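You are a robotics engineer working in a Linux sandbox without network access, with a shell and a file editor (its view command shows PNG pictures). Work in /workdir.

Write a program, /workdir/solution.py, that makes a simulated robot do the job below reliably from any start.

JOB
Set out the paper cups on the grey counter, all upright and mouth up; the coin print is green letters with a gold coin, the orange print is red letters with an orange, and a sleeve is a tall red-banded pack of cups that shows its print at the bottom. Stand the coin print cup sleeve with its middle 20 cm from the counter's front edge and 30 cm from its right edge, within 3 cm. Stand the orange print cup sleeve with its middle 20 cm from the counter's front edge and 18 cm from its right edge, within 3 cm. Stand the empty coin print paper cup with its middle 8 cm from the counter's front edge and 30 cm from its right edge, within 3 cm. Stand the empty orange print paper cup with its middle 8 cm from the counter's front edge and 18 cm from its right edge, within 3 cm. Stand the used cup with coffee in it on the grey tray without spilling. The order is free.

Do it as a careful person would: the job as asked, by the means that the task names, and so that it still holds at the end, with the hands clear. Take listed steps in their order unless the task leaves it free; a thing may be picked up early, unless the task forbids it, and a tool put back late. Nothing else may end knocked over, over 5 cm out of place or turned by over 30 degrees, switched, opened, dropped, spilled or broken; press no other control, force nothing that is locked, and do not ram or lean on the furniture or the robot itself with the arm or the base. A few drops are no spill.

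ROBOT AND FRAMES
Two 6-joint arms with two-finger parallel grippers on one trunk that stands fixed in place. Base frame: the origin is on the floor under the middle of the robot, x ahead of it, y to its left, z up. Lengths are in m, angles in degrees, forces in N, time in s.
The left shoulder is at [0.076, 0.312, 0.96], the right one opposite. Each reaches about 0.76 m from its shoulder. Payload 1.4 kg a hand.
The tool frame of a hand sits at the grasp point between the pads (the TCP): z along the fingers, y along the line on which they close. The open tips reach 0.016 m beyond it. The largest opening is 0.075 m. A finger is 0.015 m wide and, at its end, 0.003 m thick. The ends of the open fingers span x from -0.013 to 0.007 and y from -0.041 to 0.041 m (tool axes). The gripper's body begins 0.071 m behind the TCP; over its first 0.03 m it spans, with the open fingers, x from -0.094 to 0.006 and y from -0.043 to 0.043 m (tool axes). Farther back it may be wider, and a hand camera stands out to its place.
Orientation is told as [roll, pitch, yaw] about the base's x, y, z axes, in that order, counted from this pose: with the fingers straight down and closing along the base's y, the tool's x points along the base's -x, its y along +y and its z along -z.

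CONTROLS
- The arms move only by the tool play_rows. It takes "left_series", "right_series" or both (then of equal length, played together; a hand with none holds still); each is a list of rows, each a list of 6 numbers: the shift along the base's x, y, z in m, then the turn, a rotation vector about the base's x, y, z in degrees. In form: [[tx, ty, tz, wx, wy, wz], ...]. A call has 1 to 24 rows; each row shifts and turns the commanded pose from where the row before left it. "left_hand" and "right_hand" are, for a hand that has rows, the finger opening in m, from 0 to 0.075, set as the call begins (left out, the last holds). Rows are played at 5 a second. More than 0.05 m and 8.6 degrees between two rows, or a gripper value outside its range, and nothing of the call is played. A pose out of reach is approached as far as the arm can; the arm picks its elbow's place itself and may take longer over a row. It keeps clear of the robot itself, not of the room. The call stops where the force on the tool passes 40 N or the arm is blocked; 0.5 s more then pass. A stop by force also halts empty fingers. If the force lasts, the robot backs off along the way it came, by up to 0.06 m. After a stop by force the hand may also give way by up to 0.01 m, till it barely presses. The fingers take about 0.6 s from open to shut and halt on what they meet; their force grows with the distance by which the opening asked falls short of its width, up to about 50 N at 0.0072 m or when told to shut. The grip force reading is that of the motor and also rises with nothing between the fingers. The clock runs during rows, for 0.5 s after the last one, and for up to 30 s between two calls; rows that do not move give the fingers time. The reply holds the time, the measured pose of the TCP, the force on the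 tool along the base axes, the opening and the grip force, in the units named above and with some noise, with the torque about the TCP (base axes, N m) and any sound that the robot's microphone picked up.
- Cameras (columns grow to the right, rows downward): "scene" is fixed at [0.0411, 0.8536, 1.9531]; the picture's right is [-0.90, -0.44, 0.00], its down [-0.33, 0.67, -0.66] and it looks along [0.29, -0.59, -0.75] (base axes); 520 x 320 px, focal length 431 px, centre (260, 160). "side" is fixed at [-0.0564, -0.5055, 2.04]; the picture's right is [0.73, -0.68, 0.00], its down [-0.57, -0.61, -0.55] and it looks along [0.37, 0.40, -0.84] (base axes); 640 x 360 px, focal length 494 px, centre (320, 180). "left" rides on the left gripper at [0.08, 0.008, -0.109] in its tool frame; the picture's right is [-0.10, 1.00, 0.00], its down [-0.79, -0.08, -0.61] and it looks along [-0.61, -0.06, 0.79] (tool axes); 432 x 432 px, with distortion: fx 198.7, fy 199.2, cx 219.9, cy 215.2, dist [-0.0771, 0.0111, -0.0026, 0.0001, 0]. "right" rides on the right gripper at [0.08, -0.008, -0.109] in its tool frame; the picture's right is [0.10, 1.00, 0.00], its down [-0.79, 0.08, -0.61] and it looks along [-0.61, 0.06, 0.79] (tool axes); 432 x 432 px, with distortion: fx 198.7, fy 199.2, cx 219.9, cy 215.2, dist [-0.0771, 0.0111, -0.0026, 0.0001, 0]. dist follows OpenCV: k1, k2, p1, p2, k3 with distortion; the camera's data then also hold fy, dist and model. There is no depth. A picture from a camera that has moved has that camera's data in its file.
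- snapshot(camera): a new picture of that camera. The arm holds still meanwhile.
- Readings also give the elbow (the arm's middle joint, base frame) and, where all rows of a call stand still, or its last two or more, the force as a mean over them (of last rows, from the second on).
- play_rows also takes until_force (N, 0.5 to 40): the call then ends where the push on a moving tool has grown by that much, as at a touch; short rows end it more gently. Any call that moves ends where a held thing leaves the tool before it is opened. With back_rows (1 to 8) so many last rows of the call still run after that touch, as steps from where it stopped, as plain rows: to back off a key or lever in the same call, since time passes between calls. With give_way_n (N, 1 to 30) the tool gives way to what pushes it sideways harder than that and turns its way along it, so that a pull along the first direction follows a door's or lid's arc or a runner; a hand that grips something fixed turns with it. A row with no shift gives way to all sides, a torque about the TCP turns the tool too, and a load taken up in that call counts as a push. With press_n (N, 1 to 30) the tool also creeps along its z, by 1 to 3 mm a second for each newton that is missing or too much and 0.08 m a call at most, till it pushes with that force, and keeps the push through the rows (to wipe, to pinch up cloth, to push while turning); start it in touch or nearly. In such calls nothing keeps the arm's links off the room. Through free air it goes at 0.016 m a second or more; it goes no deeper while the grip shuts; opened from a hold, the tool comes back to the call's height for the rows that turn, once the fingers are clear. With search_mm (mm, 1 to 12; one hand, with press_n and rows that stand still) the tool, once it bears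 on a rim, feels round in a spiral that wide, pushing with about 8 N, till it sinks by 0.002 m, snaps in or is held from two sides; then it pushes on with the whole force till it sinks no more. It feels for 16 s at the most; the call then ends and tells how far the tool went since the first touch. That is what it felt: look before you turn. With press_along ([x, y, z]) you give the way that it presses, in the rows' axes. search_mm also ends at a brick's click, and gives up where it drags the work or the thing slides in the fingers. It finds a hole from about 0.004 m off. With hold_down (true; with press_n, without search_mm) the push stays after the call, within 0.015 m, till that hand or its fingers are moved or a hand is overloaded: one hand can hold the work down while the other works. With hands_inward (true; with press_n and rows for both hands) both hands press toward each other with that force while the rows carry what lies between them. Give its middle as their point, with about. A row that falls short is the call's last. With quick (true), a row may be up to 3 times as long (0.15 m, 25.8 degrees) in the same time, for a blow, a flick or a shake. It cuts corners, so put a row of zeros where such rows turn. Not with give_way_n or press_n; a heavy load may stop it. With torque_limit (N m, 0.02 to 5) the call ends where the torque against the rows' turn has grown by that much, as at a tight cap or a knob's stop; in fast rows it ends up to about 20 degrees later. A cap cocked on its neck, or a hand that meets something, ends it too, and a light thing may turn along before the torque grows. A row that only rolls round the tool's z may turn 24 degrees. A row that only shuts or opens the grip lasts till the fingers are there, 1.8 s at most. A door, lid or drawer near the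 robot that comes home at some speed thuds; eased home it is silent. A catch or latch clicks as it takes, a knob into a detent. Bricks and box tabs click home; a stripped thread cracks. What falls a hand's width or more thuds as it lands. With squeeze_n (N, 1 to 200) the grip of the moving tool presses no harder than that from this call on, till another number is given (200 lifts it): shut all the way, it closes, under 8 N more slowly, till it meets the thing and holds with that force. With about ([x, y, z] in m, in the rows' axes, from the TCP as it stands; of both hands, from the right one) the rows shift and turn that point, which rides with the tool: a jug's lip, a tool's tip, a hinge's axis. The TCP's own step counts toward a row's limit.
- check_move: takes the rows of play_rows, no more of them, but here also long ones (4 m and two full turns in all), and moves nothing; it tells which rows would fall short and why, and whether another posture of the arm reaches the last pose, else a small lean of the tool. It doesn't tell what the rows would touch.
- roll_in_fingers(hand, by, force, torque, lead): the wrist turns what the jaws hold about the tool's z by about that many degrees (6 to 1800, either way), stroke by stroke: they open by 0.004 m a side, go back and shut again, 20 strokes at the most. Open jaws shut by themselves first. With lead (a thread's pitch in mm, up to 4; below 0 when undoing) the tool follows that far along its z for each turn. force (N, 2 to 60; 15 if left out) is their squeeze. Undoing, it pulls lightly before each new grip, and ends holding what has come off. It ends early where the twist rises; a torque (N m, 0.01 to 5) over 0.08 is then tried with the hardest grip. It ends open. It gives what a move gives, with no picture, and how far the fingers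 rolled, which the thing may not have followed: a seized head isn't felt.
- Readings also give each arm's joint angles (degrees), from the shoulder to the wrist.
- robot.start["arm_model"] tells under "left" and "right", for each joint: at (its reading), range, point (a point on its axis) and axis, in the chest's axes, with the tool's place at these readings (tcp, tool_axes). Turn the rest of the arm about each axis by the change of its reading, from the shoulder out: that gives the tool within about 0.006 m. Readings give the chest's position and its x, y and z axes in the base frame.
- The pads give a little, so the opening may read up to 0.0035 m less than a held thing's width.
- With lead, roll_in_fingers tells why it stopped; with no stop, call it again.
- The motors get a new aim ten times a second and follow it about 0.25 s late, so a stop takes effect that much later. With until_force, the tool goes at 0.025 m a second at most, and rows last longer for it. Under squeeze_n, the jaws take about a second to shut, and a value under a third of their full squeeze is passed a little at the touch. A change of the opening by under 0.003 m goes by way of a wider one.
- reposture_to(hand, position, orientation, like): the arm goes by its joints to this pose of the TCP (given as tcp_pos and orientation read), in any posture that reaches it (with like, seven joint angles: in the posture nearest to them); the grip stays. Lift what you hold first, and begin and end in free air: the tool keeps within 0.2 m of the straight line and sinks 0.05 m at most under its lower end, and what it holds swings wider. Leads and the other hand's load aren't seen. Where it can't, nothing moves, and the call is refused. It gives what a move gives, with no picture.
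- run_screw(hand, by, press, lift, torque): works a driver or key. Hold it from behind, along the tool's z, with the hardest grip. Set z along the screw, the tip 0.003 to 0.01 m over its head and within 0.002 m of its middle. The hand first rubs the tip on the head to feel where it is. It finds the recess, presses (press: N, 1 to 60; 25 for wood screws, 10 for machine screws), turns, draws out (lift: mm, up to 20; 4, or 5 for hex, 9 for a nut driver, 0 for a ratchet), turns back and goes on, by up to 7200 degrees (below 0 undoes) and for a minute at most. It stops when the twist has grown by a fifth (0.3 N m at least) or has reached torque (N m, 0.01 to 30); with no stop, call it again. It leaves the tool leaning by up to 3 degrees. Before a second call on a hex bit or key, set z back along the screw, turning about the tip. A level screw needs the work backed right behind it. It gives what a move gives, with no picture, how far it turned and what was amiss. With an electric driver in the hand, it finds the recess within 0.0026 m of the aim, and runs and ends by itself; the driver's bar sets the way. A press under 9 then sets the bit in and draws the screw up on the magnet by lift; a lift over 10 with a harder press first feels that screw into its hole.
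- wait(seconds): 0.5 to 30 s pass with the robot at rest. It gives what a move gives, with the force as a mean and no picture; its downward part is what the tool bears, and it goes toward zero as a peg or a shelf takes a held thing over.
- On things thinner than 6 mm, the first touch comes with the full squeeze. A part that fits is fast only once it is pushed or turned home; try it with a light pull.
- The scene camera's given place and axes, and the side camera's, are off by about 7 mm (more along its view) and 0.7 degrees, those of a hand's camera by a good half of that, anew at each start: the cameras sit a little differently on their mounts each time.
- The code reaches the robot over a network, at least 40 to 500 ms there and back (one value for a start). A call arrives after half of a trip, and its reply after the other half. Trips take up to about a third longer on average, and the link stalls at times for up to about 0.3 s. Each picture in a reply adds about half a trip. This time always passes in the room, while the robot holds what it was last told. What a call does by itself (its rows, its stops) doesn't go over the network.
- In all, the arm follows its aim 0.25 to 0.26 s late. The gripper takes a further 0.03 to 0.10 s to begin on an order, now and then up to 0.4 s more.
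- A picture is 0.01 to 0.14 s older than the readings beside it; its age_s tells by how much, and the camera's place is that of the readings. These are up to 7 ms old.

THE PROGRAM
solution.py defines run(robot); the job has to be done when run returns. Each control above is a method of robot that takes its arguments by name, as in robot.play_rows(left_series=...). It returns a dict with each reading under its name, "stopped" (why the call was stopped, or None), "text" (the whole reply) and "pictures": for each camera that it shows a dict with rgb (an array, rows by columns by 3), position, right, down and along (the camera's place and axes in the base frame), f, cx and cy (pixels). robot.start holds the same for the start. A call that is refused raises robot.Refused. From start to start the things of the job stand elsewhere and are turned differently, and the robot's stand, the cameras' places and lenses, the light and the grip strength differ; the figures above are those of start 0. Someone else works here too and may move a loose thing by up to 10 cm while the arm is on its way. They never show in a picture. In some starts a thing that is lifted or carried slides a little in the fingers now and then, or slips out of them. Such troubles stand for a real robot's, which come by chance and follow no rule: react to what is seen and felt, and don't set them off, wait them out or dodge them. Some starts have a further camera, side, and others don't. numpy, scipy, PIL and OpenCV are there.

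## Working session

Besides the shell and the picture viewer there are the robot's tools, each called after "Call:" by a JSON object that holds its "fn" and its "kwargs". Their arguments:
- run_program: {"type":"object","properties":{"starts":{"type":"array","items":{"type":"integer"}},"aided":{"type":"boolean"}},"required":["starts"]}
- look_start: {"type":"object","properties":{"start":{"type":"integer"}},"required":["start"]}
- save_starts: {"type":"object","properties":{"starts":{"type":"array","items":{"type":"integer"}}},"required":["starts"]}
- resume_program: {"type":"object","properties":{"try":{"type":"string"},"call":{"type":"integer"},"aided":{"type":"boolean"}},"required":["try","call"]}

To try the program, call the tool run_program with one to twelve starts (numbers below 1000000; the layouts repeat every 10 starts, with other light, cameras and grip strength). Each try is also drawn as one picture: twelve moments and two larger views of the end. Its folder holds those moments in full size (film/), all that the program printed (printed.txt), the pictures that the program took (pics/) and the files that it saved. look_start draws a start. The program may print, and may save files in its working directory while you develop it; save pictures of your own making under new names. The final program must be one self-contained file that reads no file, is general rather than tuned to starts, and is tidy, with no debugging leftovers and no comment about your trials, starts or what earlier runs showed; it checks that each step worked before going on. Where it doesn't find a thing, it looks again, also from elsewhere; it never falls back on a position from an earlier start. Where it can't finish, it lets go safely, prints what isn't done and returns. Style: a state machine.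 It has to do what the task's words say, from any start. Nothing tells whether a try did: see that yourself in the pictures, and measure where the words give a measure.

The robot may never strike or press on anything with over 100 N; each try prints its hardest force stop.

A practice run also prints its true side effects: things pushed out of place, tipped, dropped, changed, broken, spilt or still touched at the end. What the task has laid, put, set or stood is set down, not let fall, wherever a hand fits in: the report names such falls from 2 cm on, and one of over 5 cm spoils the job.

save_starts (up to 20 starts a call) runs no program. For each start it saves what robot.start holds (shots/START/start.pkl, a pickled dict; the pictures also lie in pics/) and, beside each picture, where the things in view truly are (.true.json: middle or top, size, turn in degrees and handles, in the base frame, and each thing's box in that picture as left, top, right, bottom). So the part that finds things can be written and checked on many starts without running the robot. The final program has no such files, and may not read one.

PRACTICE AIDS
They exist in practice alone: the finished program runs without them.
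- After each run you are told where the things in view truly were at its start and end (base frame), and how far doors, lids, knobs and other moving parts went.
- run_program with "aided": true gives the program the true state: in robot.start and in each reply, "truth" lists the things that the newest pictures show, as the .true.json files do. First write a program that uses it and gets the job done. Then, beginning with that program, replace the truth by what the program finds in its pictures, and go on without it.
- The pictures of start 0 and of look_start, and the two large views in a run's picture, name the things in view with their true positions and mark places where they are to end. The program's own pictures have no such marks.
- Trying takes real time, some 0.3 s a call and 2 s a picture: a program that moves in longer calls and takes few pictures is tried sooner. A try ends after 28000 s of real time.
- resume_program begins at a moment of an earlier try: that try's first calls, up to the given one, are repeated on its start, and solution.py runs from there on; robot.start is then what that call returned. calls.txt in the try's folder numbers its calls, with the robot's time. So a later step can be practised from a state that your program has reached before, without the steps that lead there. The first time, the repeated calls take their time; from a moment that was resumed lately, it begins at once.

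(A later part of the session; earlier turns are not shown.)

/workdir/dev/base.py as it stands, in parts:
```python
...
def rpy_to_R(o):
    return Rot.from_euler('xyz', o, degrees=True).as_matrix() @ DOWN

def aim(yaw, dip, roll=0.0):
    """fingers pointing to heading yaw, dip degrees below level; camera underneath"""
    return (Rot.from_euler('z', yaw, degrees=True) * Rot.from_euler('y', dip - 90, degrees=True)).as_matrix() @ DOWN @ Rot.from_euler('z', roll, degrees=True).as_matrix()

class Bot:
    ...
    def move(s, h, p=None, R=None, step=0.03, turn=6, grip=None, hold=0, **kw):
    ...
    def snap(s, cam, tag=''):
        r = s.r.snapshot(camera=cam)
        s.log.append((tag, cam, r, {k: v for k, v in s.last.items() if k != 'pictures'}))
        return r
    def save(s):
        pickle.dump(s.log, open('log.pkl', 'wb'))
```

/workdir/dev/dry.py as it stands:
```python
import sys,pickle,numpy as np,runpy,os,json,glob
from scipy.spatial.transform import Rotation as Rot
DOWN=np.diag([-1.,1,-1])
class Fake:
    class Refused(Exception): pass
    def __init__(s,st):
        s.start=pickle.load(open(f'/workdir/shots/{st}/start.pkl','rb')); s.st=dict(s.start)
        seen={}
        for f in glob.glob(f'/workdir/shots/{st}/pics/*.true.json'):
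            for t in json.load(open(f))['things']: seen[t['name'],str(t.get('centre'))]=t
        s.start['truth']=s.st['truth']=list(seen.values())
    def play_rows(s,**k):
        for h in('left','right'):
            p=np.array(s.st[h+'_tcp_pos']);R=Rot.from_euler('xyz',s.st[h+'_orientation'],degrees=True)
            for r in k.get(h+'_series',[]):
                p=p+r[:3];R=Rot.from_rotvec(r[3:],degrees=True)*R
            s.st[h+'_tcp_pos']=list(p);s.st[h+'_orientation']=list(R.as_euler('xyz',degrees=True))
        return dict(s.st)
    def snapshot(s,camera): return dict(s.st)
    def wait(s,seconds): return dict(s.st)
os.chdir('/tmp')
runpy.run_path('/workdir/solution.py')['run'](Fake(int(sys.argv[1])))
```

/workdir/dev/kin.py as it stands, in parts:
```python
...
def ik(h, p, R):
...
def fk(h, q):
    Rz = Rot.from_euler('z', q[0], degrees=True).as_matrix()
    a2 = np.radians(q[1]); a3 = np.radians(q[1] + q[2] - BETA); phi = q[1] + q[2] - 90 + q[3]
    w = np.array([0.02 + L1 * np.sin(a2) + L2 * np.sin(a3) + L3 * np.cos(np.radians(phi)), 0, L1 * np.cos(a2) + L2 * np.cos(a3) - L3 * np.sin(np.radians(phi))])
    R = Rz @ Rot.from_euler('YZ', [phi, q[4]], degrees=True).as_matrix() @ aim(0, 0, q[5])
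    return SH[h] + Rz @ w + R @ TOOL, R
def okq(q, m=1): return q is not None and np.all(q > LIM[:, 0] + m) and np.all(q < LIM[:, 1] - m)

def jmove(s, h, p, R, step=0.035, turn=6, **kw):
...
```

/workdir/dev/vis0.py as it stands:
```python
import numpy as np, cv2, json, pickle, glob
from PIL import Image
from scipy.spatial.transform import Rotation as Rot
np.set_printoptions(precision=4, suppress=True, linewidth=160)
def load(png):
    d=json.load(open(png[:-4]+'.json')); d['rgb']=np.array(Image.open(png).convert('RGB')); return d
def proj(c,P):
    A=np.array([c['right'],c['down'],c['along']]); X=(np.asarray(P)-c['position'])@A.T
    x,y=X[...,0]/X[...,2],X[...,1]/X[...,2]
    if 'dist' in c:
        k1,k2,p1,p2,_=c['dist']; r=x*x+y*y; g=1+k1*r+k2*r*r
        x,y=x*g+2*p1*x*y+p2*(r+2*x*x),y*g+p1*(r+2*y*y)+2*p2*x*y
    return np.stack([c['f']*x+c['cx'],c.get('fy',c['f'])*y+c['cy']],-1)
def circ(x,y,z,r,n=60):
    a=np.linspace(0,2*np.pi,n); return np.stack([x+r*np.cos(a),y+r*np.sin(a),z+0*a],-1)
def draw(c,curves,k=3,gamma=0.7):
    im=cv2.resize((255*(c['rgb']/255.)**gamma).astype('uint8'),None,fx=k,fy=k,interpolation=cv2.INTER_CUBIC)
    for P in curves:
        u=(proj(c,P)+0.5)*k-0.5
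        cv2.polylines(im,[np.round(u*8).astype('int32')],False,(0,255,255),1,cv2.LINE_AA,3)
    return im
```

View /tmp/m.png

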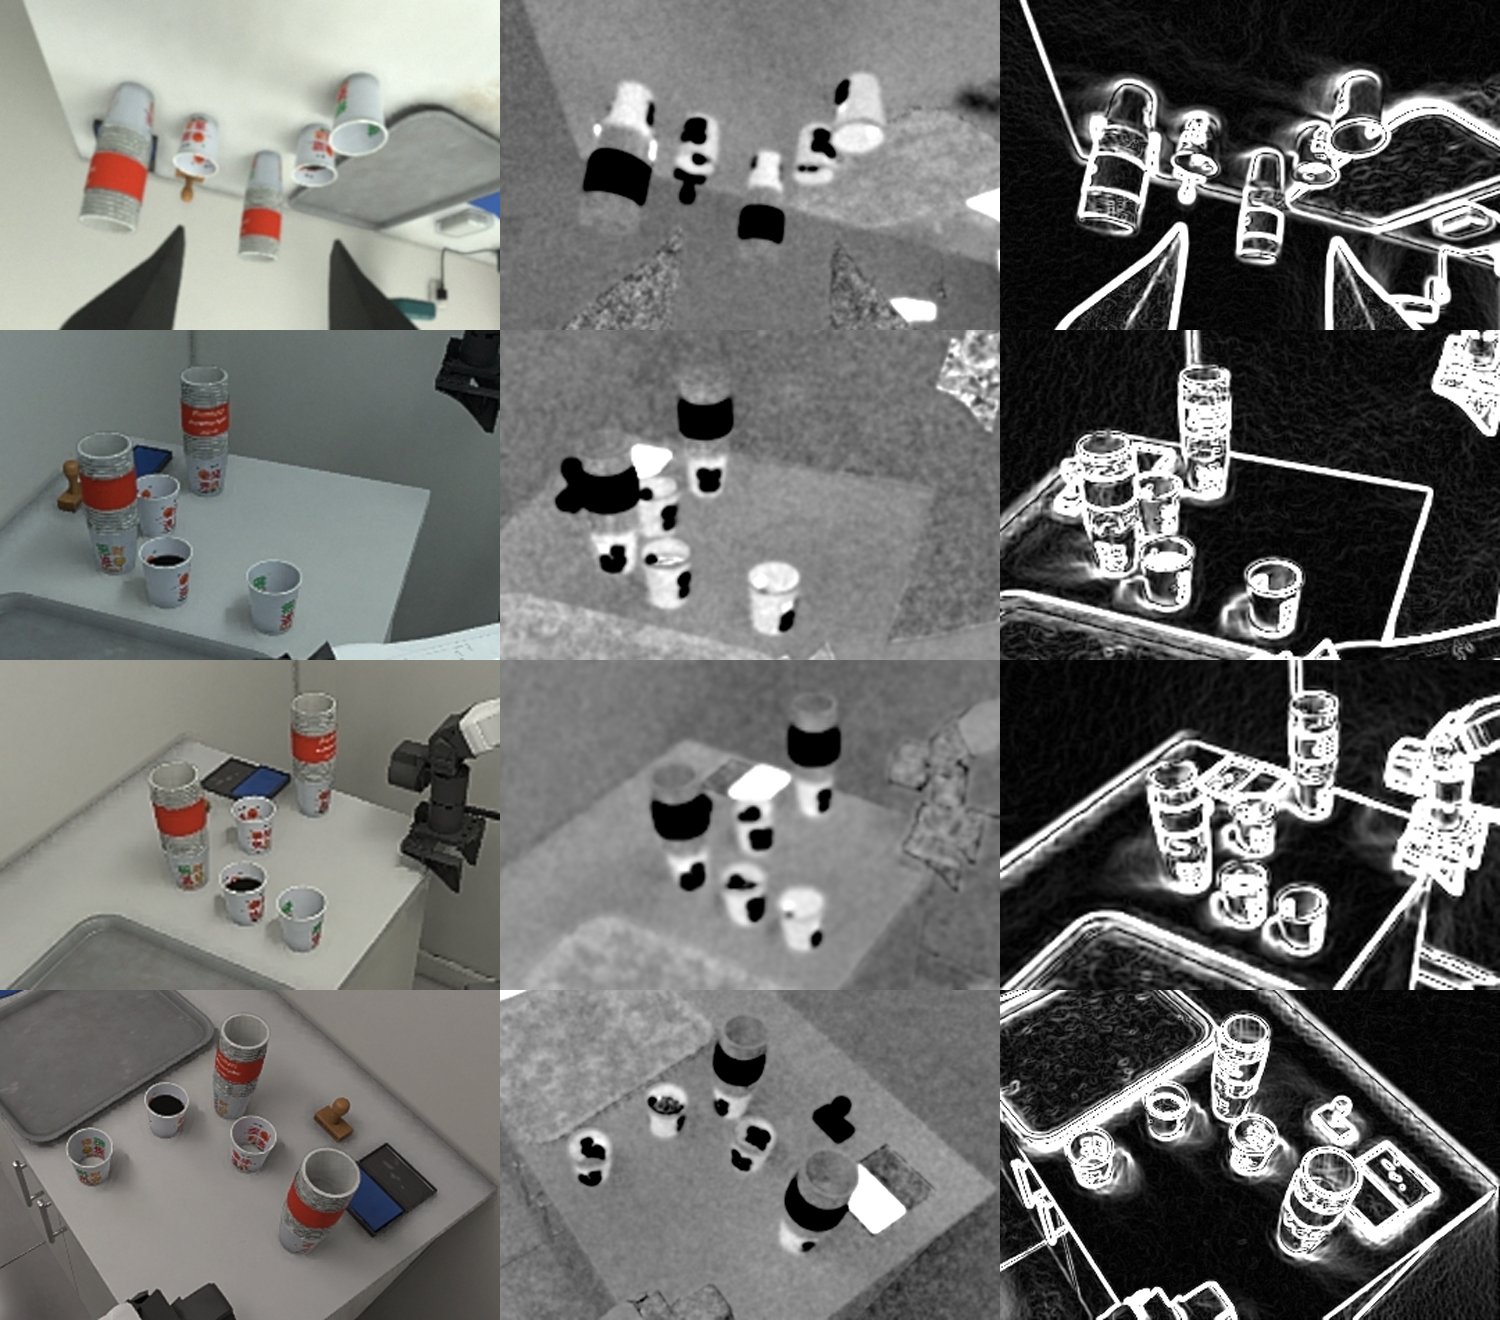

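```bash
cd /workdir/dev && cat > /tmp/t.py <<'EOF'
import sys; sys.path.insert(0,'/workdir/dev')
from vis0 import *
from base import rpy_to_R
tiles=[]
for s in range(20):
  d=pickle.load(open(f'/workdir/shots/{s}/start.pkl','rb'))
  for h in ('left','right'):
    c=d['pictures'][h]; p=np.array(d[h+'_tcp_pos']); R=rpy_to_R(d[h+'_orientation'])
    if s<4: print(s,h,R.T@(c['position']-p),R.T@c['along'],R.T@c['right'])
    if s%10 in(0,3,4,6,7) and h=='left' or s in (1,2,5,8,9,11) and h=='right':
      cur=[p+np.array([[0.007,y,-0.05],[0.007,y,0.016],[-0.005,y,0.016],[-0.057,y,-0.04]])@R.T for y in(-0.0375,0.0375)]
      tiles.append(draw(c,cur,3,0.5)[170*3:260*3,145*3:295*3])
Image.fromarray(np.vstack([np.hstack(tiles[i:i+4]) for i in range(0,16,4)])).save('/tmp/m.png')
EOF
python3 /tmp/t.py
```

```text
0 left [ 0.0794  0.0072 -0.1088] [-0.6086 -0.0599  0.7912] [-0.0962  0.9954  0.0014]
0 right [ 0.0798 -0.0074 -0.1095] [-0.6089  0.0599  0.791 ] [0.0992 0.995  0.001 ]
1 left [ 0.08    0.0091 -0.1091] [-0.6083 -0.06    0.7914] [-0.0972  0.9953  0.0007]
1 right [ 0.0806 -0.0082 -0.1096] [-0.6089  0.0594  0.791 ] [ 0.0971  0.9953 -0.0001]
2 left [ 0.0804  0.0065 -0.1091] [-0.6091 -0.0591  0.791 ] [-0.0975  0.9952 -0.0005]
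2 right [ 0.0795 -0.0077 -0.1099] [-0.6089  0.0592  0.791 ] [0.0969 0.9953 0.    ]
3 left [ 0.0794  0.0062 -0.109 ] [-0.6086 -0.0592  0.7913] [-0.0981  0.9952 -0.0008]
3 right [ 0.0794 -0.0071 -0.1101] [-0.6084  0.0599  0.7914] [ 0.097   0.9953 -0.0007]
```

View /tmp/m.png

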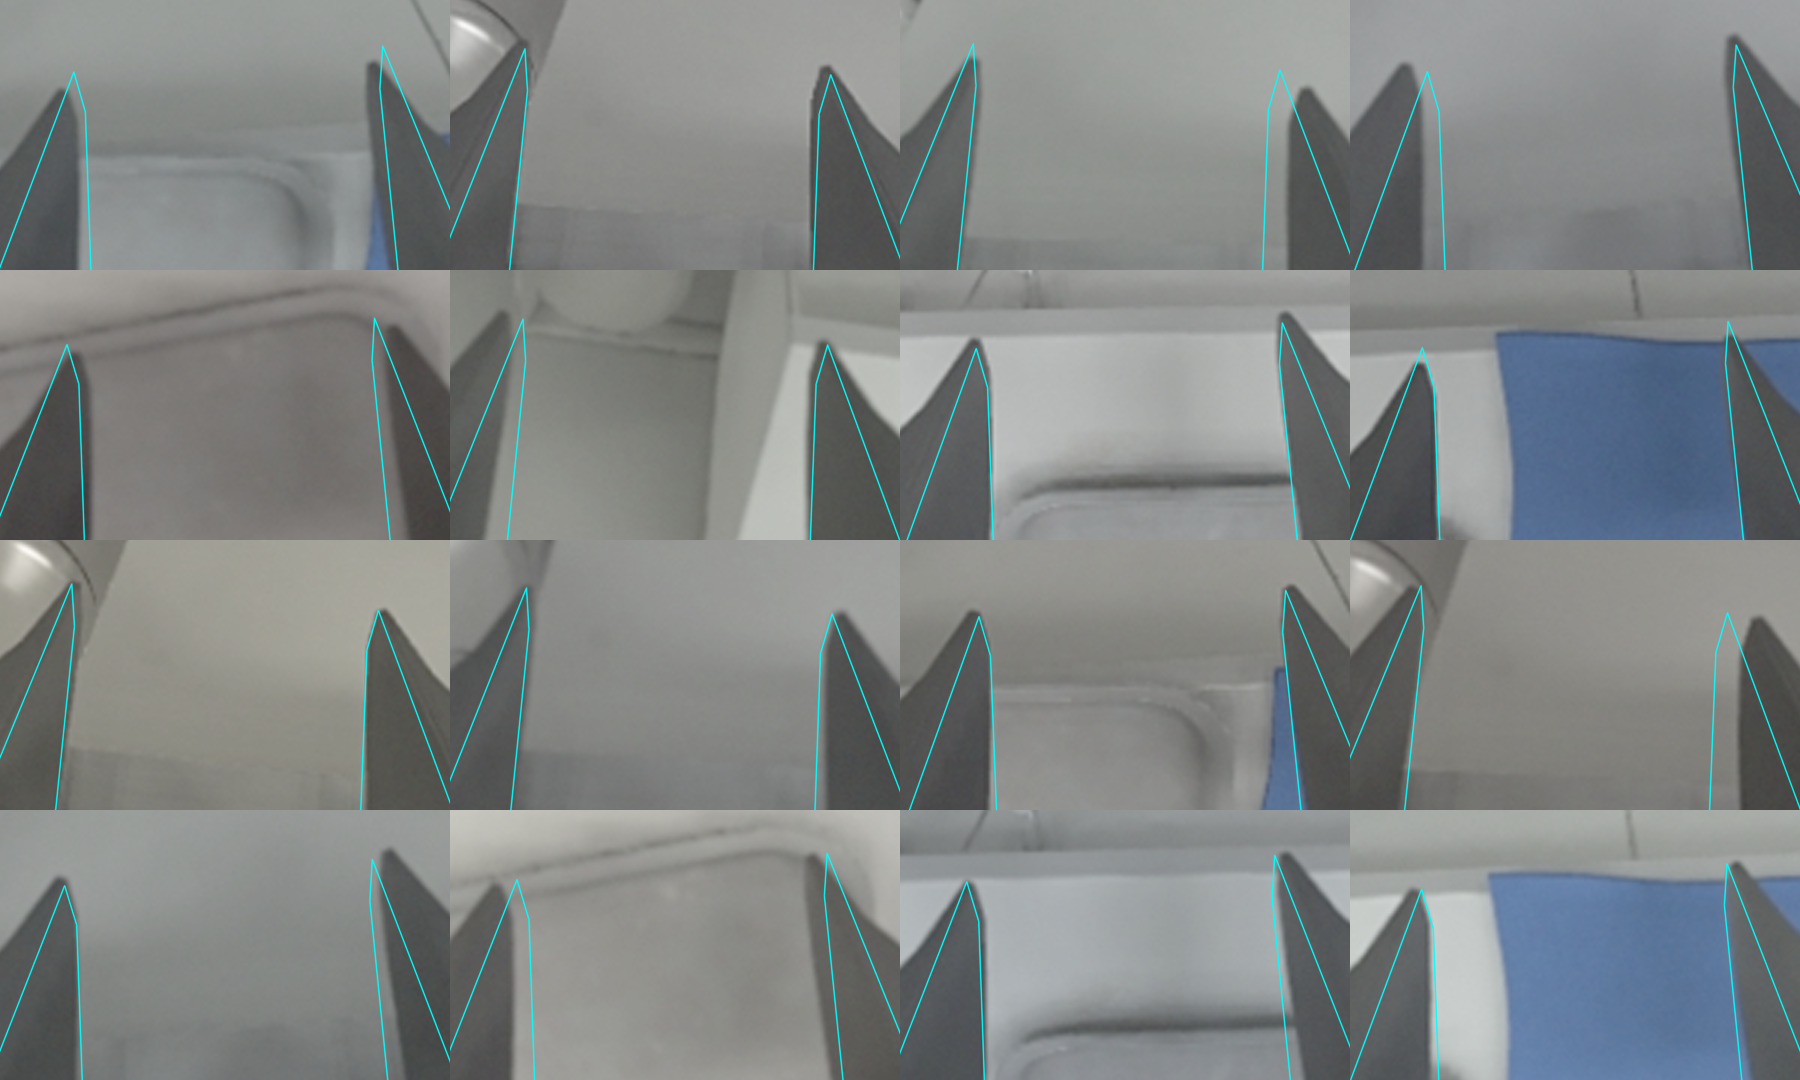

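```bash
cd /workdir/dev
cat > p0_head.py <<'EOF'
"""Sets out two cup sleeves and two paper cups on a counter and stands the used cup on the tray."""
import itertools
from dataclasses import dataclass, field

import cv2
import numpy as np
from scipy.spatial.transform import Rotation

COUNTER_Z = 0.9
UP = np.array([0.0, 0.0, 1.0])


def turn(vector):
    """Rotation matrix of a rotation vector in radians."""
    return Rotation.from_rotvec(vector).as_matrix()


def turn_of(matrix):
    """Rotation vector, in radians, of a rotation matrix."""
    return Rotation.from_matrix(matrix).as_rotvec()


def unit(v):
    return v / (np.linalg.norm(v, axis=-1, keepdims=True) + 1e-12)


def ramp(x, low, high):
    """0 at low, 1 at high, straight in between."""
    return np.clip((x - low) / (high - low), 0.0, 1.0)

EOF
cat > v1.py <<'EOF'

class View:
    def __init__(self, pic):
        self.rgb = np.asarray(pic["rgb"], np.float32)
        self.size = np.array(self.rgb.shape[1::-1])
        self.focal = np.array([pic["f"], pic.get("fy", pic["f"])], float)
        self.centre = np.array([pic["cx"], pic["cy"]], float)
        self.dist = np.array(pic.get("dist", np.zeros(5)), float)
        self.pos = np.array(pic["position"], float)
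        self.axes = Rotation.from_matrix(np.array([pic["right"], pic["down"], pic["along"]], float)).as_matrix()
        soft = cv2.GaussianBlur(self.rgb, (0, 0), 0.7)
        level = cv2.GaussianBlur(soft.mean(2), (0, 0), 4) + 8
        self.maps = {}
        for name, w in (("light", (1 / 3, 1 / 3, 1 / 3)), ("blue", (-1, 0, 1)), ("red", (1, -1, 0))):
            img = soft @ np.float32(w)
            self.maps[name] = np.dstack([cv2.Sobel(img, -1, 1, 0), cv2.Sobel(img, -1, 0, 1)]) / (8 * level[..., None])

    def project(self, points):
        local = (points - self.pos) @ self.axes.T
        depth = np.maximum(local[..., 2], 0.01)
        x, y = np.clip(local[..., 0] / depth, -5, 5), np.clip(local[..., 1] / depth, -5, 5)
        k1, k2, p1, p2, k3 = self.dist
        r = x * x + y * y
        gain = 1 + r * (k1 + r * (k2 + r * k3))
        uv = np.stack([x * gain + 2 * p1 * x * y + p2 * (r + 2 * x * x), y * gain + p1 * (r + 2 * y * y) + 2 * p2 * x * y], -1)
        return np.where(local[..., 2:] > 0.01, uv * self.focal + self.centre, -1000.0)

    def inside(self, uv, margin=2):
        return np.all((uv >= margin) & (uv <= self.size - 1 - margin), axis=-1)

def read(img, uv):
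    uv = np.ascontiguousarray(uv, np.float32)
    return cv2.remap(img, uv.reshape(-1, uv.shape[-2], 2), None, cv2.INTER_LINEAR, borderMode=cv2.BORDER_REPLICATE).reshape(uv.shape[:-1] + img.shape[2:])

def find_edges(view, uv, normal, spread):
    """soft nearest edge along normal"""
    steps = np.arange(-np.ceil(2.5 * spread) - 1, np.ceil(2.5 * spread) + 1.1, 0.5)
    at = uv[:, None] + steps[None, :, None] * normal[:, None]
    along = across = 0
    for name, w in (("light", 1), ("blue", 0.7), ("red", 0.4)):
        g = read(view.maps[name], at) * w
        across = across + (g * normal[:, None]).sum(-1) ** 2
        along = along + (g[..., 0] * normal[:, None, 1] - g[..., 1] * normal[:, None, 0]) ** 2
    e = np.sqrt(across); clean = np.maximum(e - 1.0 * np.sqrt(along), 0)
    a, b, c = e[:, :-2], e[:, 1:-1], e[:, 2:]
    peak = (b > a) & (b >= c)
    off = steps[1:-1] + 0.25 * (a - c) / np.minimum(a - 2 * b + c, -1e-9) * peak
    s = clean[:, 1:-1] ** 2
    w = peak * s / (s + 0.012 ** 2) * np.exp(-0.5 * (off / spread) ** 2)
    tot = w.sum(1)
    return (w * off).sum(1) / (tot + 1e-9), tot / (tot + 0.15)

def ring(xy, z, r, a):
    d = np.stack([np.cos(a), np.sin(a), 0 * a], -1)
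    return np.append(xy, z) + r * d, np.cross(UP, d)

def outline(view, xy, S, kind, top):
    to = view.pos[:2] - xy; D = np.linalg.norm(to); a0 = np.arctan2(to[1], to[0]); hc = view.pos[2] - COUNTER_Z
    out = []
    def wall(z0, r0, z1, r1, n):
        s = (r1 - r0) / (z1 - z0); half = np.arccos(np.clip((r0 + s * (hc - z0)) / D, -1, 1))
        for a in (a0 - half, a0 + half):
            d = np.array([np.cos(a), np.sin(a), 0]); t = np.linspace(0, 1, n)[:, None]
            p0, p1 = np.append(xy, COUNTER_Z + z0) + r0 * d, np.append(xy, COUNTER_Z + z1) + r1 * d
            out.append((p0 + t * (p1 - p0), np.tile(unit(p1 - p0), (n, 1))))
        return half
    rr = lambda z: S['rb'] + (S['rw'] - S['rb']) * z / 0.075
    half = wall(0.006, rr(0.006), 0.068, rr(0.068), 14)
    out.append(ring(xy, COUNTER_Z, S['rb'], a0 + np.linspace(-half, half, 14) * 0.85))
    if kind == 'sleeve':
        b0, b1 = top - S['b0'], top - S['b1']
        wall(0.085, S['rs'], b0 - 0.004, S['rs'], 8); wall(b1 + 0.004, S['rs'], top - 0.004, S['rs'], 6)
        half = wall(b0 + 0.003, S['rband'], b1 - 0.003, S['rband'], 10)
        for z in (b0, b1): out.append(ring(xy, COUNTER_Z + z, S['rband'], a0 + np.linspace(-half, half, 12) * 0.85))
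    R = S['rs'] if kind == 'sleeve' else S['rim']; t = S['t']
    half = np.arccos(R / D)
    a = a0 + (np.pi + np.linspace(-1, 1, 20) * (np.pi - half) * 1.1 if hc > top else np.linspace(-half, half, 14))
    p, tan = ring(xy, COUNTER_Z + top - t, R - t, a)
    n = unit(np.cross(tan, p - view.pos)); n *= np.sign(((p - np.append(xy, COUNTER_Z + top - 0.01)) * n).sum(-1))[:, None]
    out.append((p + t * n, tan))
    return np.vstack([o[0] for o in out]), np.vstack([o[1] for o in out])

def hidden(eye, pts, xy, top, r):
    d = pts - eye; o = xy - eye[:2]
    dd = (d[..., :2] ** 2).sum(-1); t = (d[..., :2] @ o) / dd
    miss = (o @ o) - t * t * dd; h = np.sqrt(np.maximum(r * r - miss, 0) / dd)
    z0, z1 = eye[2] + (t - h) * d[..., 2], eye[2] + np.minimum(t + h, 1) * d[..., 2]
    return (miss < r * r) & (t - h < 1) & (t > 0) & (np.minimum(z0, z1) < COUNTER_Z + top + 0.002)
EOF
cat > /tmp/t.py <<'EOF'
import sys; sys.path.insert(0,'/workdir/dev')
from vis0 import *
from base import rpy_to_R
exec(open('/workdir/dev/p0_head.py').read()); exec(open('/workdir/dev/v1.py').read())
from scipy.optimize import least_squares
log=pickle.load(open('/workdir/runs/006_start5/log.pkl','rb'))
objs=[(np.array(p),k,t) for p,k,t in [((0.596,-0.02),'cup',0.079),((0.669,-0.197),'cup',0.079),((0.486,-0.024),'cup',0.079),((0.709,-0.06),'sleeve',0.203),((0.65,-0.303),'sleeve',0.21)]]
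S=dict(rb=0.0265,rw=0.0335,rim=0.0365,rs=0.0365,rband=0.0375,b0=0.083,b1=0.035,t=0.0015)
V=[]
for i,(tag,cam,r,last) in enumerate(log):
    if cam in('left','right') and (i==0 or i>=10):
        v=View(r['pictures'][cam]); v.cam=cam; v.tcp=np.array(last[cam+'_tcp_pos']); v.R=rpy_to_R(last[cam+'_orientation']); v.pos0,v.axes0=v.pos.copy(),v.axes.copy(); v.i=i
        dark=cv2.GaussianBlur(v.rgb.max(2),(0,0),1)<0.55*np.percentile(v.rgb.mean(2),70)
        v.free=1-cv2.dilate(dark.astype('float32'),np.ones((7,7)))
        V.append(v)
def setp(v,x):
    Q=turn(x[3:]); v.pos=v.tcp+x[:3]+Q@(v.pos0-v.tcp); v.axes=v.axes0@Q.T
def pts(v,S):
    o=[outline(v,p,S,k,t) for p,k,t in objs]
    return np.vstack([a[0] for a in o]),np.vstack([a[1] for a in o]),np.concatenate([[i]*len(a[0]) for i,a in enumerate(o)])
def meas(v,S,sp):
    P,T,I=pts(v,S); uv=v.project(P); t=unit(v.project(P+1e-4*T)-uv); n=t[:,::-1]*[1,-1]
    ok=v.inside(uv,4)&(read(v.free,uv[None])[0]>0.5)
    for j,(p,k,top) in enumerate(objs): ok&=~(hidden(v.pos,P,p,top,0.039)&(I!=j))
    off,w=find_edges(v,uv,n,sp); return uv+off[:,None]*n,n,w*ok,ok
keys=['rb','rw','rim','rs','rband','b0','b1']
for v in V:
    # coarse search on the red bands
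    red=cv2.GaussianBlur((v.rgb[...,0]>1.8*v.rgb[...,1]).astype('float32'),(0,0),4)
    best=(-1,None)
    B=np.array([[p[0]+dx,p[1]+dy,0.9+t-z] for p,k,t in objs if k=='sleeve' for dx in(-.02,.02) for dy in(-.025,.025) for z in(0.045,0.075)])
    for a in np.arange(-12,13,1.):
      for b in np.arange(-8,9,1.):
        x=np.append([0,0,0],v.R@np.radians([b,a,0])); setp(v,x); s=read(red,v.project(B)[None]).mean()-0.0005*np.hypot(a,b)
        if s>best[0]: best=(s,x)
    v.x=best[1]
    for sp in (8,8,6,6,4,4,3,2,2,1.5,1.5,1,1):
        setp(v,v.x); m,n,w,ok=meas(v,S,sp)
        def res(x):
            setp(v,x); return np.concatenate([np.sqrt(w)*((v.project(pts(v,S)[0])-m)*n).sum(1)/sp/2,x[:3]/0.015,x[3:]/0.15])
        v.x=least_squares(res,v.x,max_nfev=2,x_scale=0.01).x
    setp(v,v.x); print(v.i,v.cam,v.tcp,'shift mm',(v.x[:3]*1000).round(1),'rot(tool) deg',np.degrees(v.R.T@v.x[3:]).round(1),'support %.2f'%(w.sum()/ok.sum()),ok.sum())
good=[v for v in V]
for sp in (1.5,1.5,1,1,1):
    M=[]
    for v in good: setp(v,v.x); M.append(meas(v,S,sp))
    def res(x):
        s=dict(S); s.update(zip(keys,x[:7])); o=[]
        for i,(v,(m,n,w,ok)) in enumerate(zip(good,M)):
            setp(v,x[7+6*i:13+6*i]); o.append(np.sqrt(w)*((v.project(pts(v,s)[0])-m)*n).sum(1))
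        return np.concatenate(o)
    x=least_squares(res,np.concatenate([[S[k] for k in keys]]+[v.x for v in good]),max_nfev=2,x_scale=0.01).x
    S.update(zip(keys,x[:7]))
    for i,v in enumerate(good): v.x=x[7+6*i:13+6*i]; setp(v,v.x)
    print({k:round(float(S[k]),4) for k in keys})
tiles=[]
for v in V:
    m,n,w,ok=meas(v,S,1)
    print(v.i,v.cam,'shift mm',(v.x[:3]*1000).round(1),'rot(tool) deg',np.degrees(v.R.T@v.x[3:]).round(1),'support %.2f'%(w.sum()/ok.sum()))
    im=cv2.resize((255*(v.rgb/255)**0.7).astype('uint8'),None,fx=2,fy=2,interpolation=cv2.INTER_CUBIC)
    for u,ww,o in zip(v.project(pts(v,S)[0]),w,ok):
        if o: cv2.circle(im,tuple(np.round(((u+.5)*2-.5)*8).astype(int)),8,(0,255,255) if ww>0.5 else (255,0,255),-1,cv2.LINE_AA,3)
    tiles.append(im[:560])
Image.fromarray(np.vstack([np.hstack([tiles[2],tiles[4]]),np.hstack([tiles[-2],tiles[-1]])])).save('/tmp/m.png')
EOF
time python3 /tmp/t.py
```

```text
0 left [0.3604 0.0218 1.1513] shift mm [-8.7 -2.5  6.5] rot(tool) deg [-1.4 -0.5  2.2] support 0.79 233
10 right [ 0.4997 -0.2987  1.0536] shift mm [-22.8   4.   32.5] rot(tool) deg [ 3.  -7.   0.8] support 0.77 278
11 right [ 0.5557 -0.2991  0.9862] shift mm [-18.3   3.1  25.9] rot(tool) deg [ 2.3 -7.9  1.3] support 0.72 281Traceback (most recent call last):
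  File "/tmp/t.py", line 41, in <module>
    v.x=least_squares(res,v.x,max_nfev=2,x_scale=0.01).x
        ~~~~~~~~~~~~~^^^^^^^^^^^^^^^^^^^^^^^^^^^^^^^^^
    return func(*args, **kwargs)
    result = trf(vector_fun.fun, vector_fun.jac, x0, f0, J0, lb, ub, ftol, xtol,
                 gtol, max_nfev, x_scale, loss_function, tr_solver,
                 tr_options.copy(), verbose, callback=callback_wrapped)
    return trf_no_bounds(
        fun, jac, x0, f0, J0, ftol, xtol, gtol, max_nfev, x_scale,
        loss_function, tr_solver, tr_options, verbose, callback=callback)
    f_new = fun(x_new)
    self._update_fun()
    ~~~~~~~~~~~~~~~~^^
    self.f = self.fun_wrapped(xp_copy(self.x))
             ~~~~~~~~~~~~~~~~^^^^^^^^^^^^^^^^^
    return np.atleast_1d(self.fun(x))
                         ~~~~~~~~^^^
    return self.f(x, *self.args, **self.kwargs)
           ~~~~~~^^^^^^^^^^^^^^^^^^^^^^^^^^^^^^
  File "/tmp/t.py", line 40, in res
    setp(v,x); return np.concatenate([np.sqrt(w)*((v.project(pts(v,S)[0])-m)*n).sum(1)/sp/2,x[:3]/0.015,x[3:]/0.15])
                                                   ~~~~~~~~~~~~~~~~~~~~~~^~
ValueError: operands could not be broadcast together with shapes (454,2) (442,2) 

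real	0m1.691s
user	0m1.632s
sys	0m0.141s
```

View /tmp/m.png

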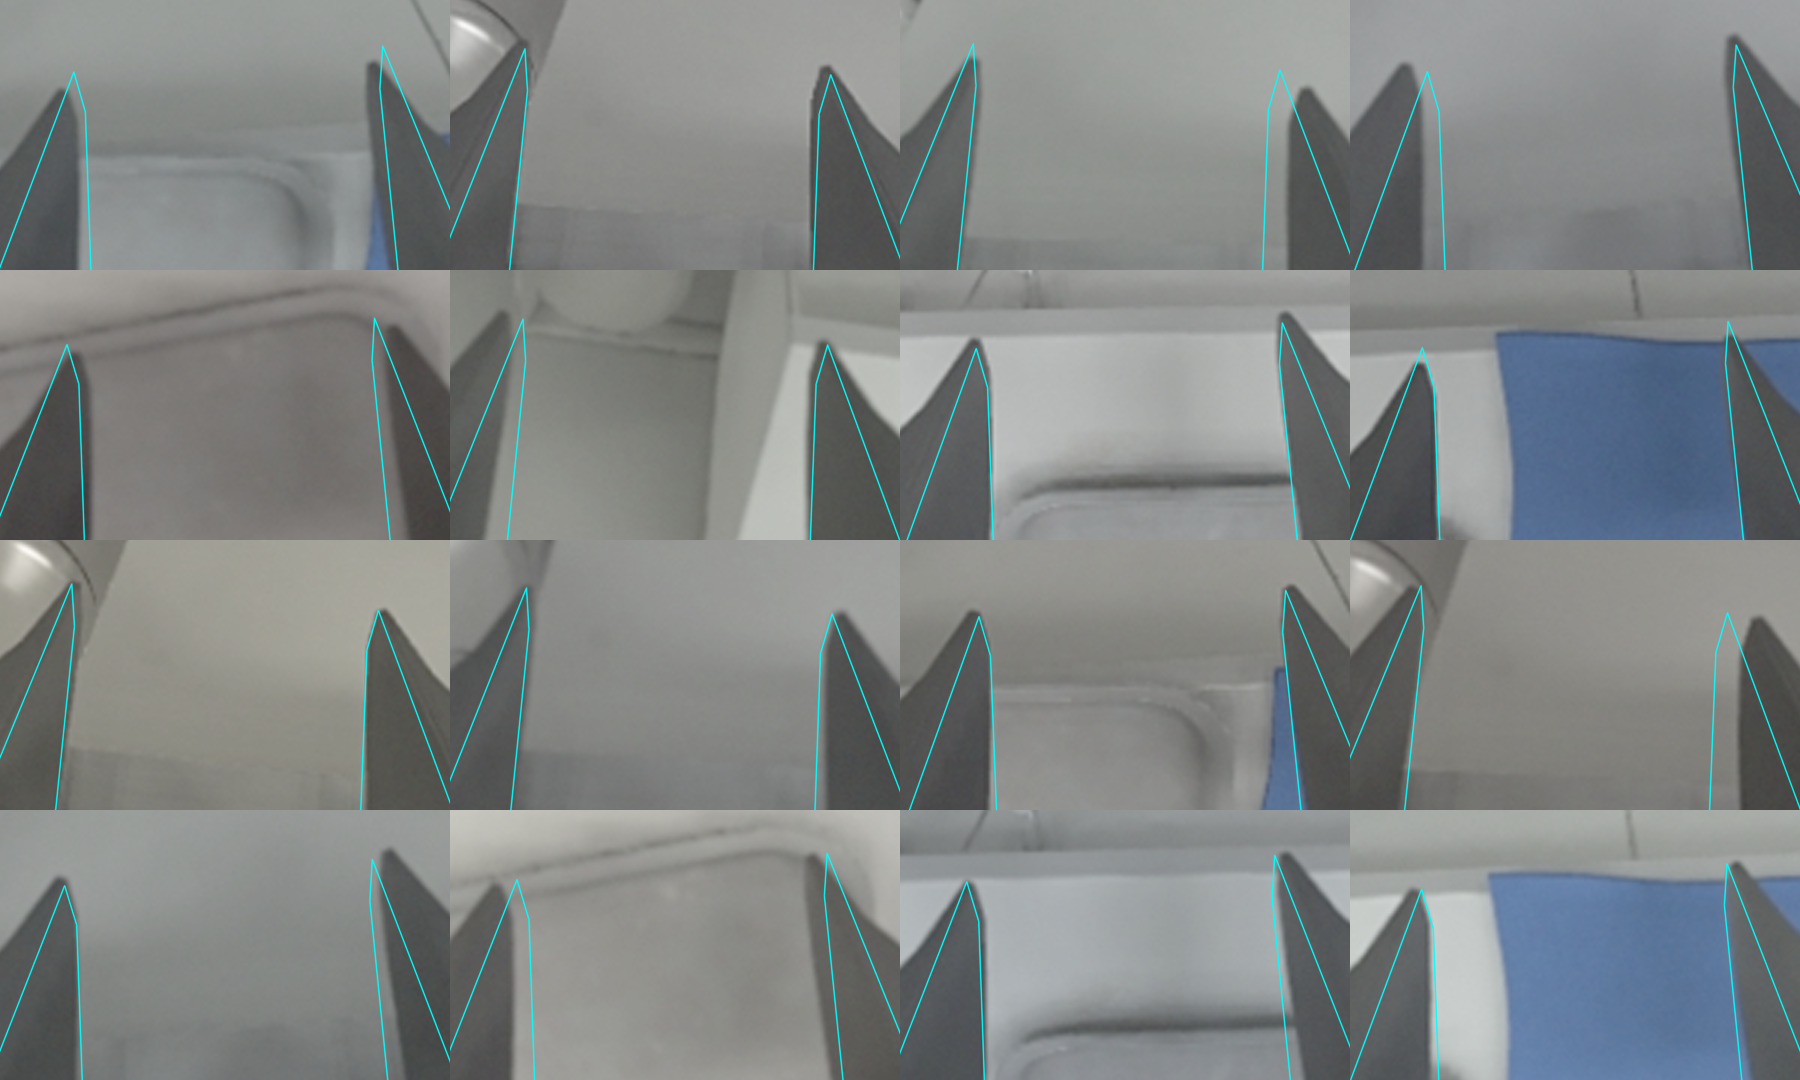

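```bash
cd /workdir/dev && sed -i 's/else np.linspace(-half, half, 14))$/else np.linspace(-half, half, 20))/' v1.py && time python3 /tmp/t.py
```

```text
0 left [0.3604 0.0218 1.1513] shift mm [-8.7 -2.5  6.5] rot(tool) deg [-1.4 -0.5  2.2] support 0.79 233
10 right [ 0.4997 -0.2987  1.0536] shift mm [-22.9   4.   33.4] rot(tool) deg [ 3.1 -6.8  0.8] support 0.77 290
11 right [ 0.5557 -0.2991  0.9862] shift mm [-18.9   3.1  28. ] rot(tool) deg [ 2.4 -7.7  1. ] support 0.75 296
12 right [ 0.4014 -0.2514  1.0958] shift mm [-7.2  3.1 26.2] rot(tool) deg [ 4.1 -5.9 -0.8] support 0.76 361
13 right [ 0.35   -0.1991  1.1692] shift mm [-5.2  6.4 26.6] rot(tool) deg [ 2.  -6.4 -0.1] support 0.77 397
14 left [0.4501 0.1015 1.0552] shift mm [-5.6 -0.   7. ] rot(tool) deg [-1.  -1.3  1.9] support 0.81 319
15 left [0.5189 0.0417 1.0516] shift mm [-6.3 -0.4  6.5] rot(tool) deg [-0.8 -1.3  1.9] support 0.78 333
{'rb': 0.0257, 'rw': 0.0339, 'rim': 0.0363, 'rs': 0.0362, 'rband': 0.0372, 'b0': 0.0836, 'b1': 0.0336}
{'rb': 0.0254, 'rw': 0.034, 'rim': 0.0362, 'rs': 0.0361, 'rband': 0.0371, 'b0': 0.084, 'b1': 0.033}
{'rb': 0.0255, 'rw': 0.034, 'rim': 0.0364, 'rs': 0.0362, 'rband': 0.0372, 'b0': 0.0837, 'b1': 0.0327}
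{'rb': 0.0256, 'rw': 0.0339, 'rim': 0.0366, 'rs': 0.0361, 'rband': 0.0372, 'b0': 0.0835, 'b1': 0.0326}
{'rb': 0.0256, 'rw': 0.034, 'rim': 0.0366, 'rs': 0.0362, 'rband': 0.0372, 'b0': 0.0833, 'b1': 0.0324}
0 left shift mm [-9.3 -1.5  6.5] rot(tool) deg [-1.4 -0.6  2.3] support 0.80
10 right shift mm [-21.6   4.4  39.2] rot(tool) deg [ 3.2 -5.8  0.4] support 0.80
11 right shift mm [-19.1   3.   30. ] rot(tool) deg [ 2.5 -7.2  0.9] support 0.78
12 right shift mm [-7.7  4.  27.7] rot(tool) deg [ 4.2 -5.7 -0.8] support 0.77
13 right shift mm [-2.9  5.4 30.5] rot(tool) deg [ 1.8 -5.9 -0. ] support 0.77
14 left shift mm [-5.3 -0.4  7.6] rot(tool) deg [-1.  -1.3  1.9] support 0.82
15 left shift mm [-6.  -0.9  6.6] rot(tool) deg [-0.8 -1.3  1.9] support 0.80
real	0m9.308s
user	0m9.829s
sys	0m0.129s
```

View /tmp/m.png

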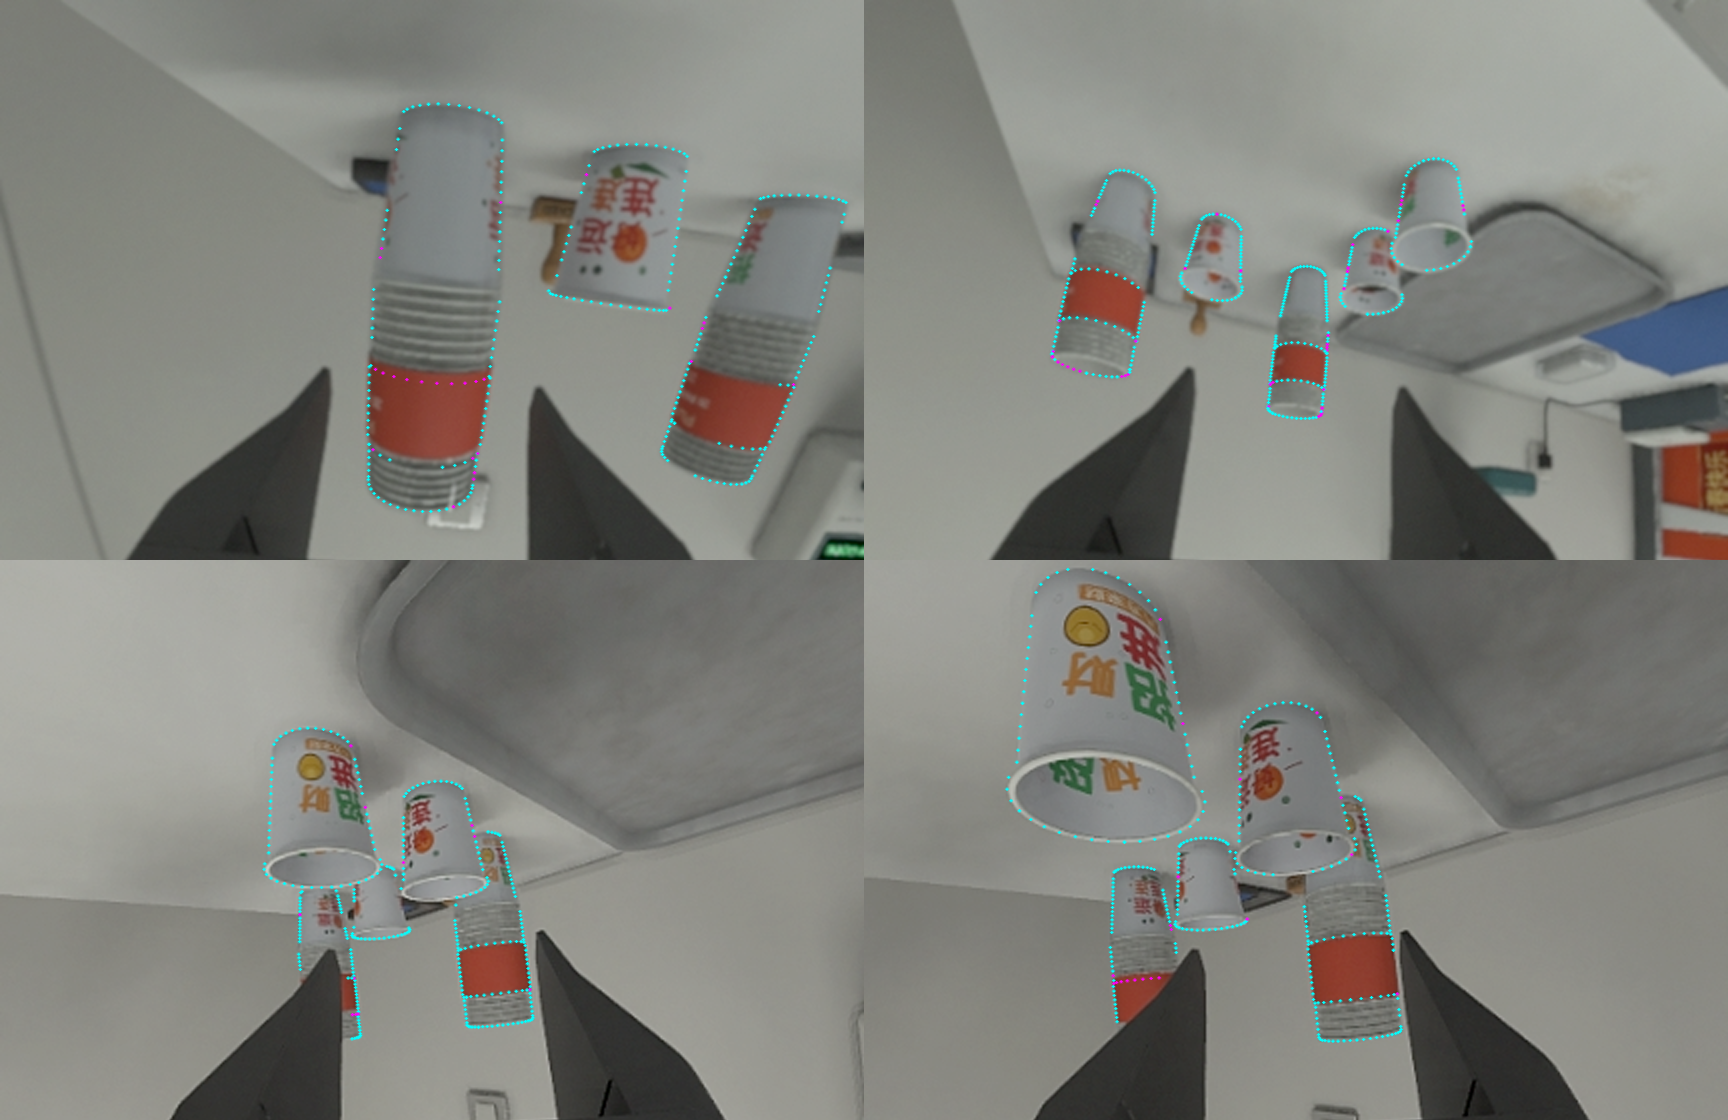

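```bash
cd /workdir/dev && cat > e2.py <<'EOF'
def run(robot):
    b = Bot(robot)
    T = [t for t in robot.start['truth'] if 'cup sleeve' in t['name'] or 'paper cup' in t['name']]
    mid = np.mean([t['centre'][:2] for t in T], 0)
    rng = np.random.default_rng(1)
    park = {h: fk(h, [sg * 5, -45, 105, 70, 0, 0]) for h, sg in (('left', 1), ('right', -1))}
    print(park)
    for h in park:
        p, R = b.cmd[h]
        if p[2] < 1: b.move(h, p + [-0.03, 0, 0.1])
        b.jmove(h, *park[h])
    b.snap('scene'); b.snap('side')
    for h in ('right', 'left'):
        P = []
        while len(P) < 12:
            p = np.array([rng.uniform(0.28, 0.6), mid[1] + rng.uniform(-0.3, 0.3), rng.uniform(1.08, 1.2)])
            to = mid + [0.05, 0] - p[:2]; yaw = np.degrees(np.arctan2(to[1], to[0])) + rng.uniform(-12, 12)
            R = aim(yaw, rng.uniform(22, 60)); q = ik(h, p, R)
            if not okq(q, 5) or abs(q[4]) > 45 or abs(yaw) > 65: continue
            if min(np.linalg.norm(p[:2] - t['centre'][:2]) for t in T if 'sleeve' in t['name']) < 0.17: continue
            if (p[1] if h == 'right' else -p[1]) > 0.12: continue
            P.append((p, R))
        for p, R in P:
            b.jmove(h, p, R, step=0.045, turn=8); b.snap(h)
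        b.jmove(h, *park[h])
    b.save()
EOF
cat base.py kin.py e2.py > ../solution.py; python3 dry.py 6 2>&1| tail -2
```

```text
left J t=0.0 cmd [0.3239 0.195  1.1488] err mm [-0.  0.  0.] deg [ 0.  0. -0.] F [0.1, 0.3, 0.2]
left J t=0.0 cmd [0.2306 0.3149 1.133 ] err mm [-0.  0.  0.] deg [-0.  0. -0.] F [0.1, 0.3, 0.2]
```

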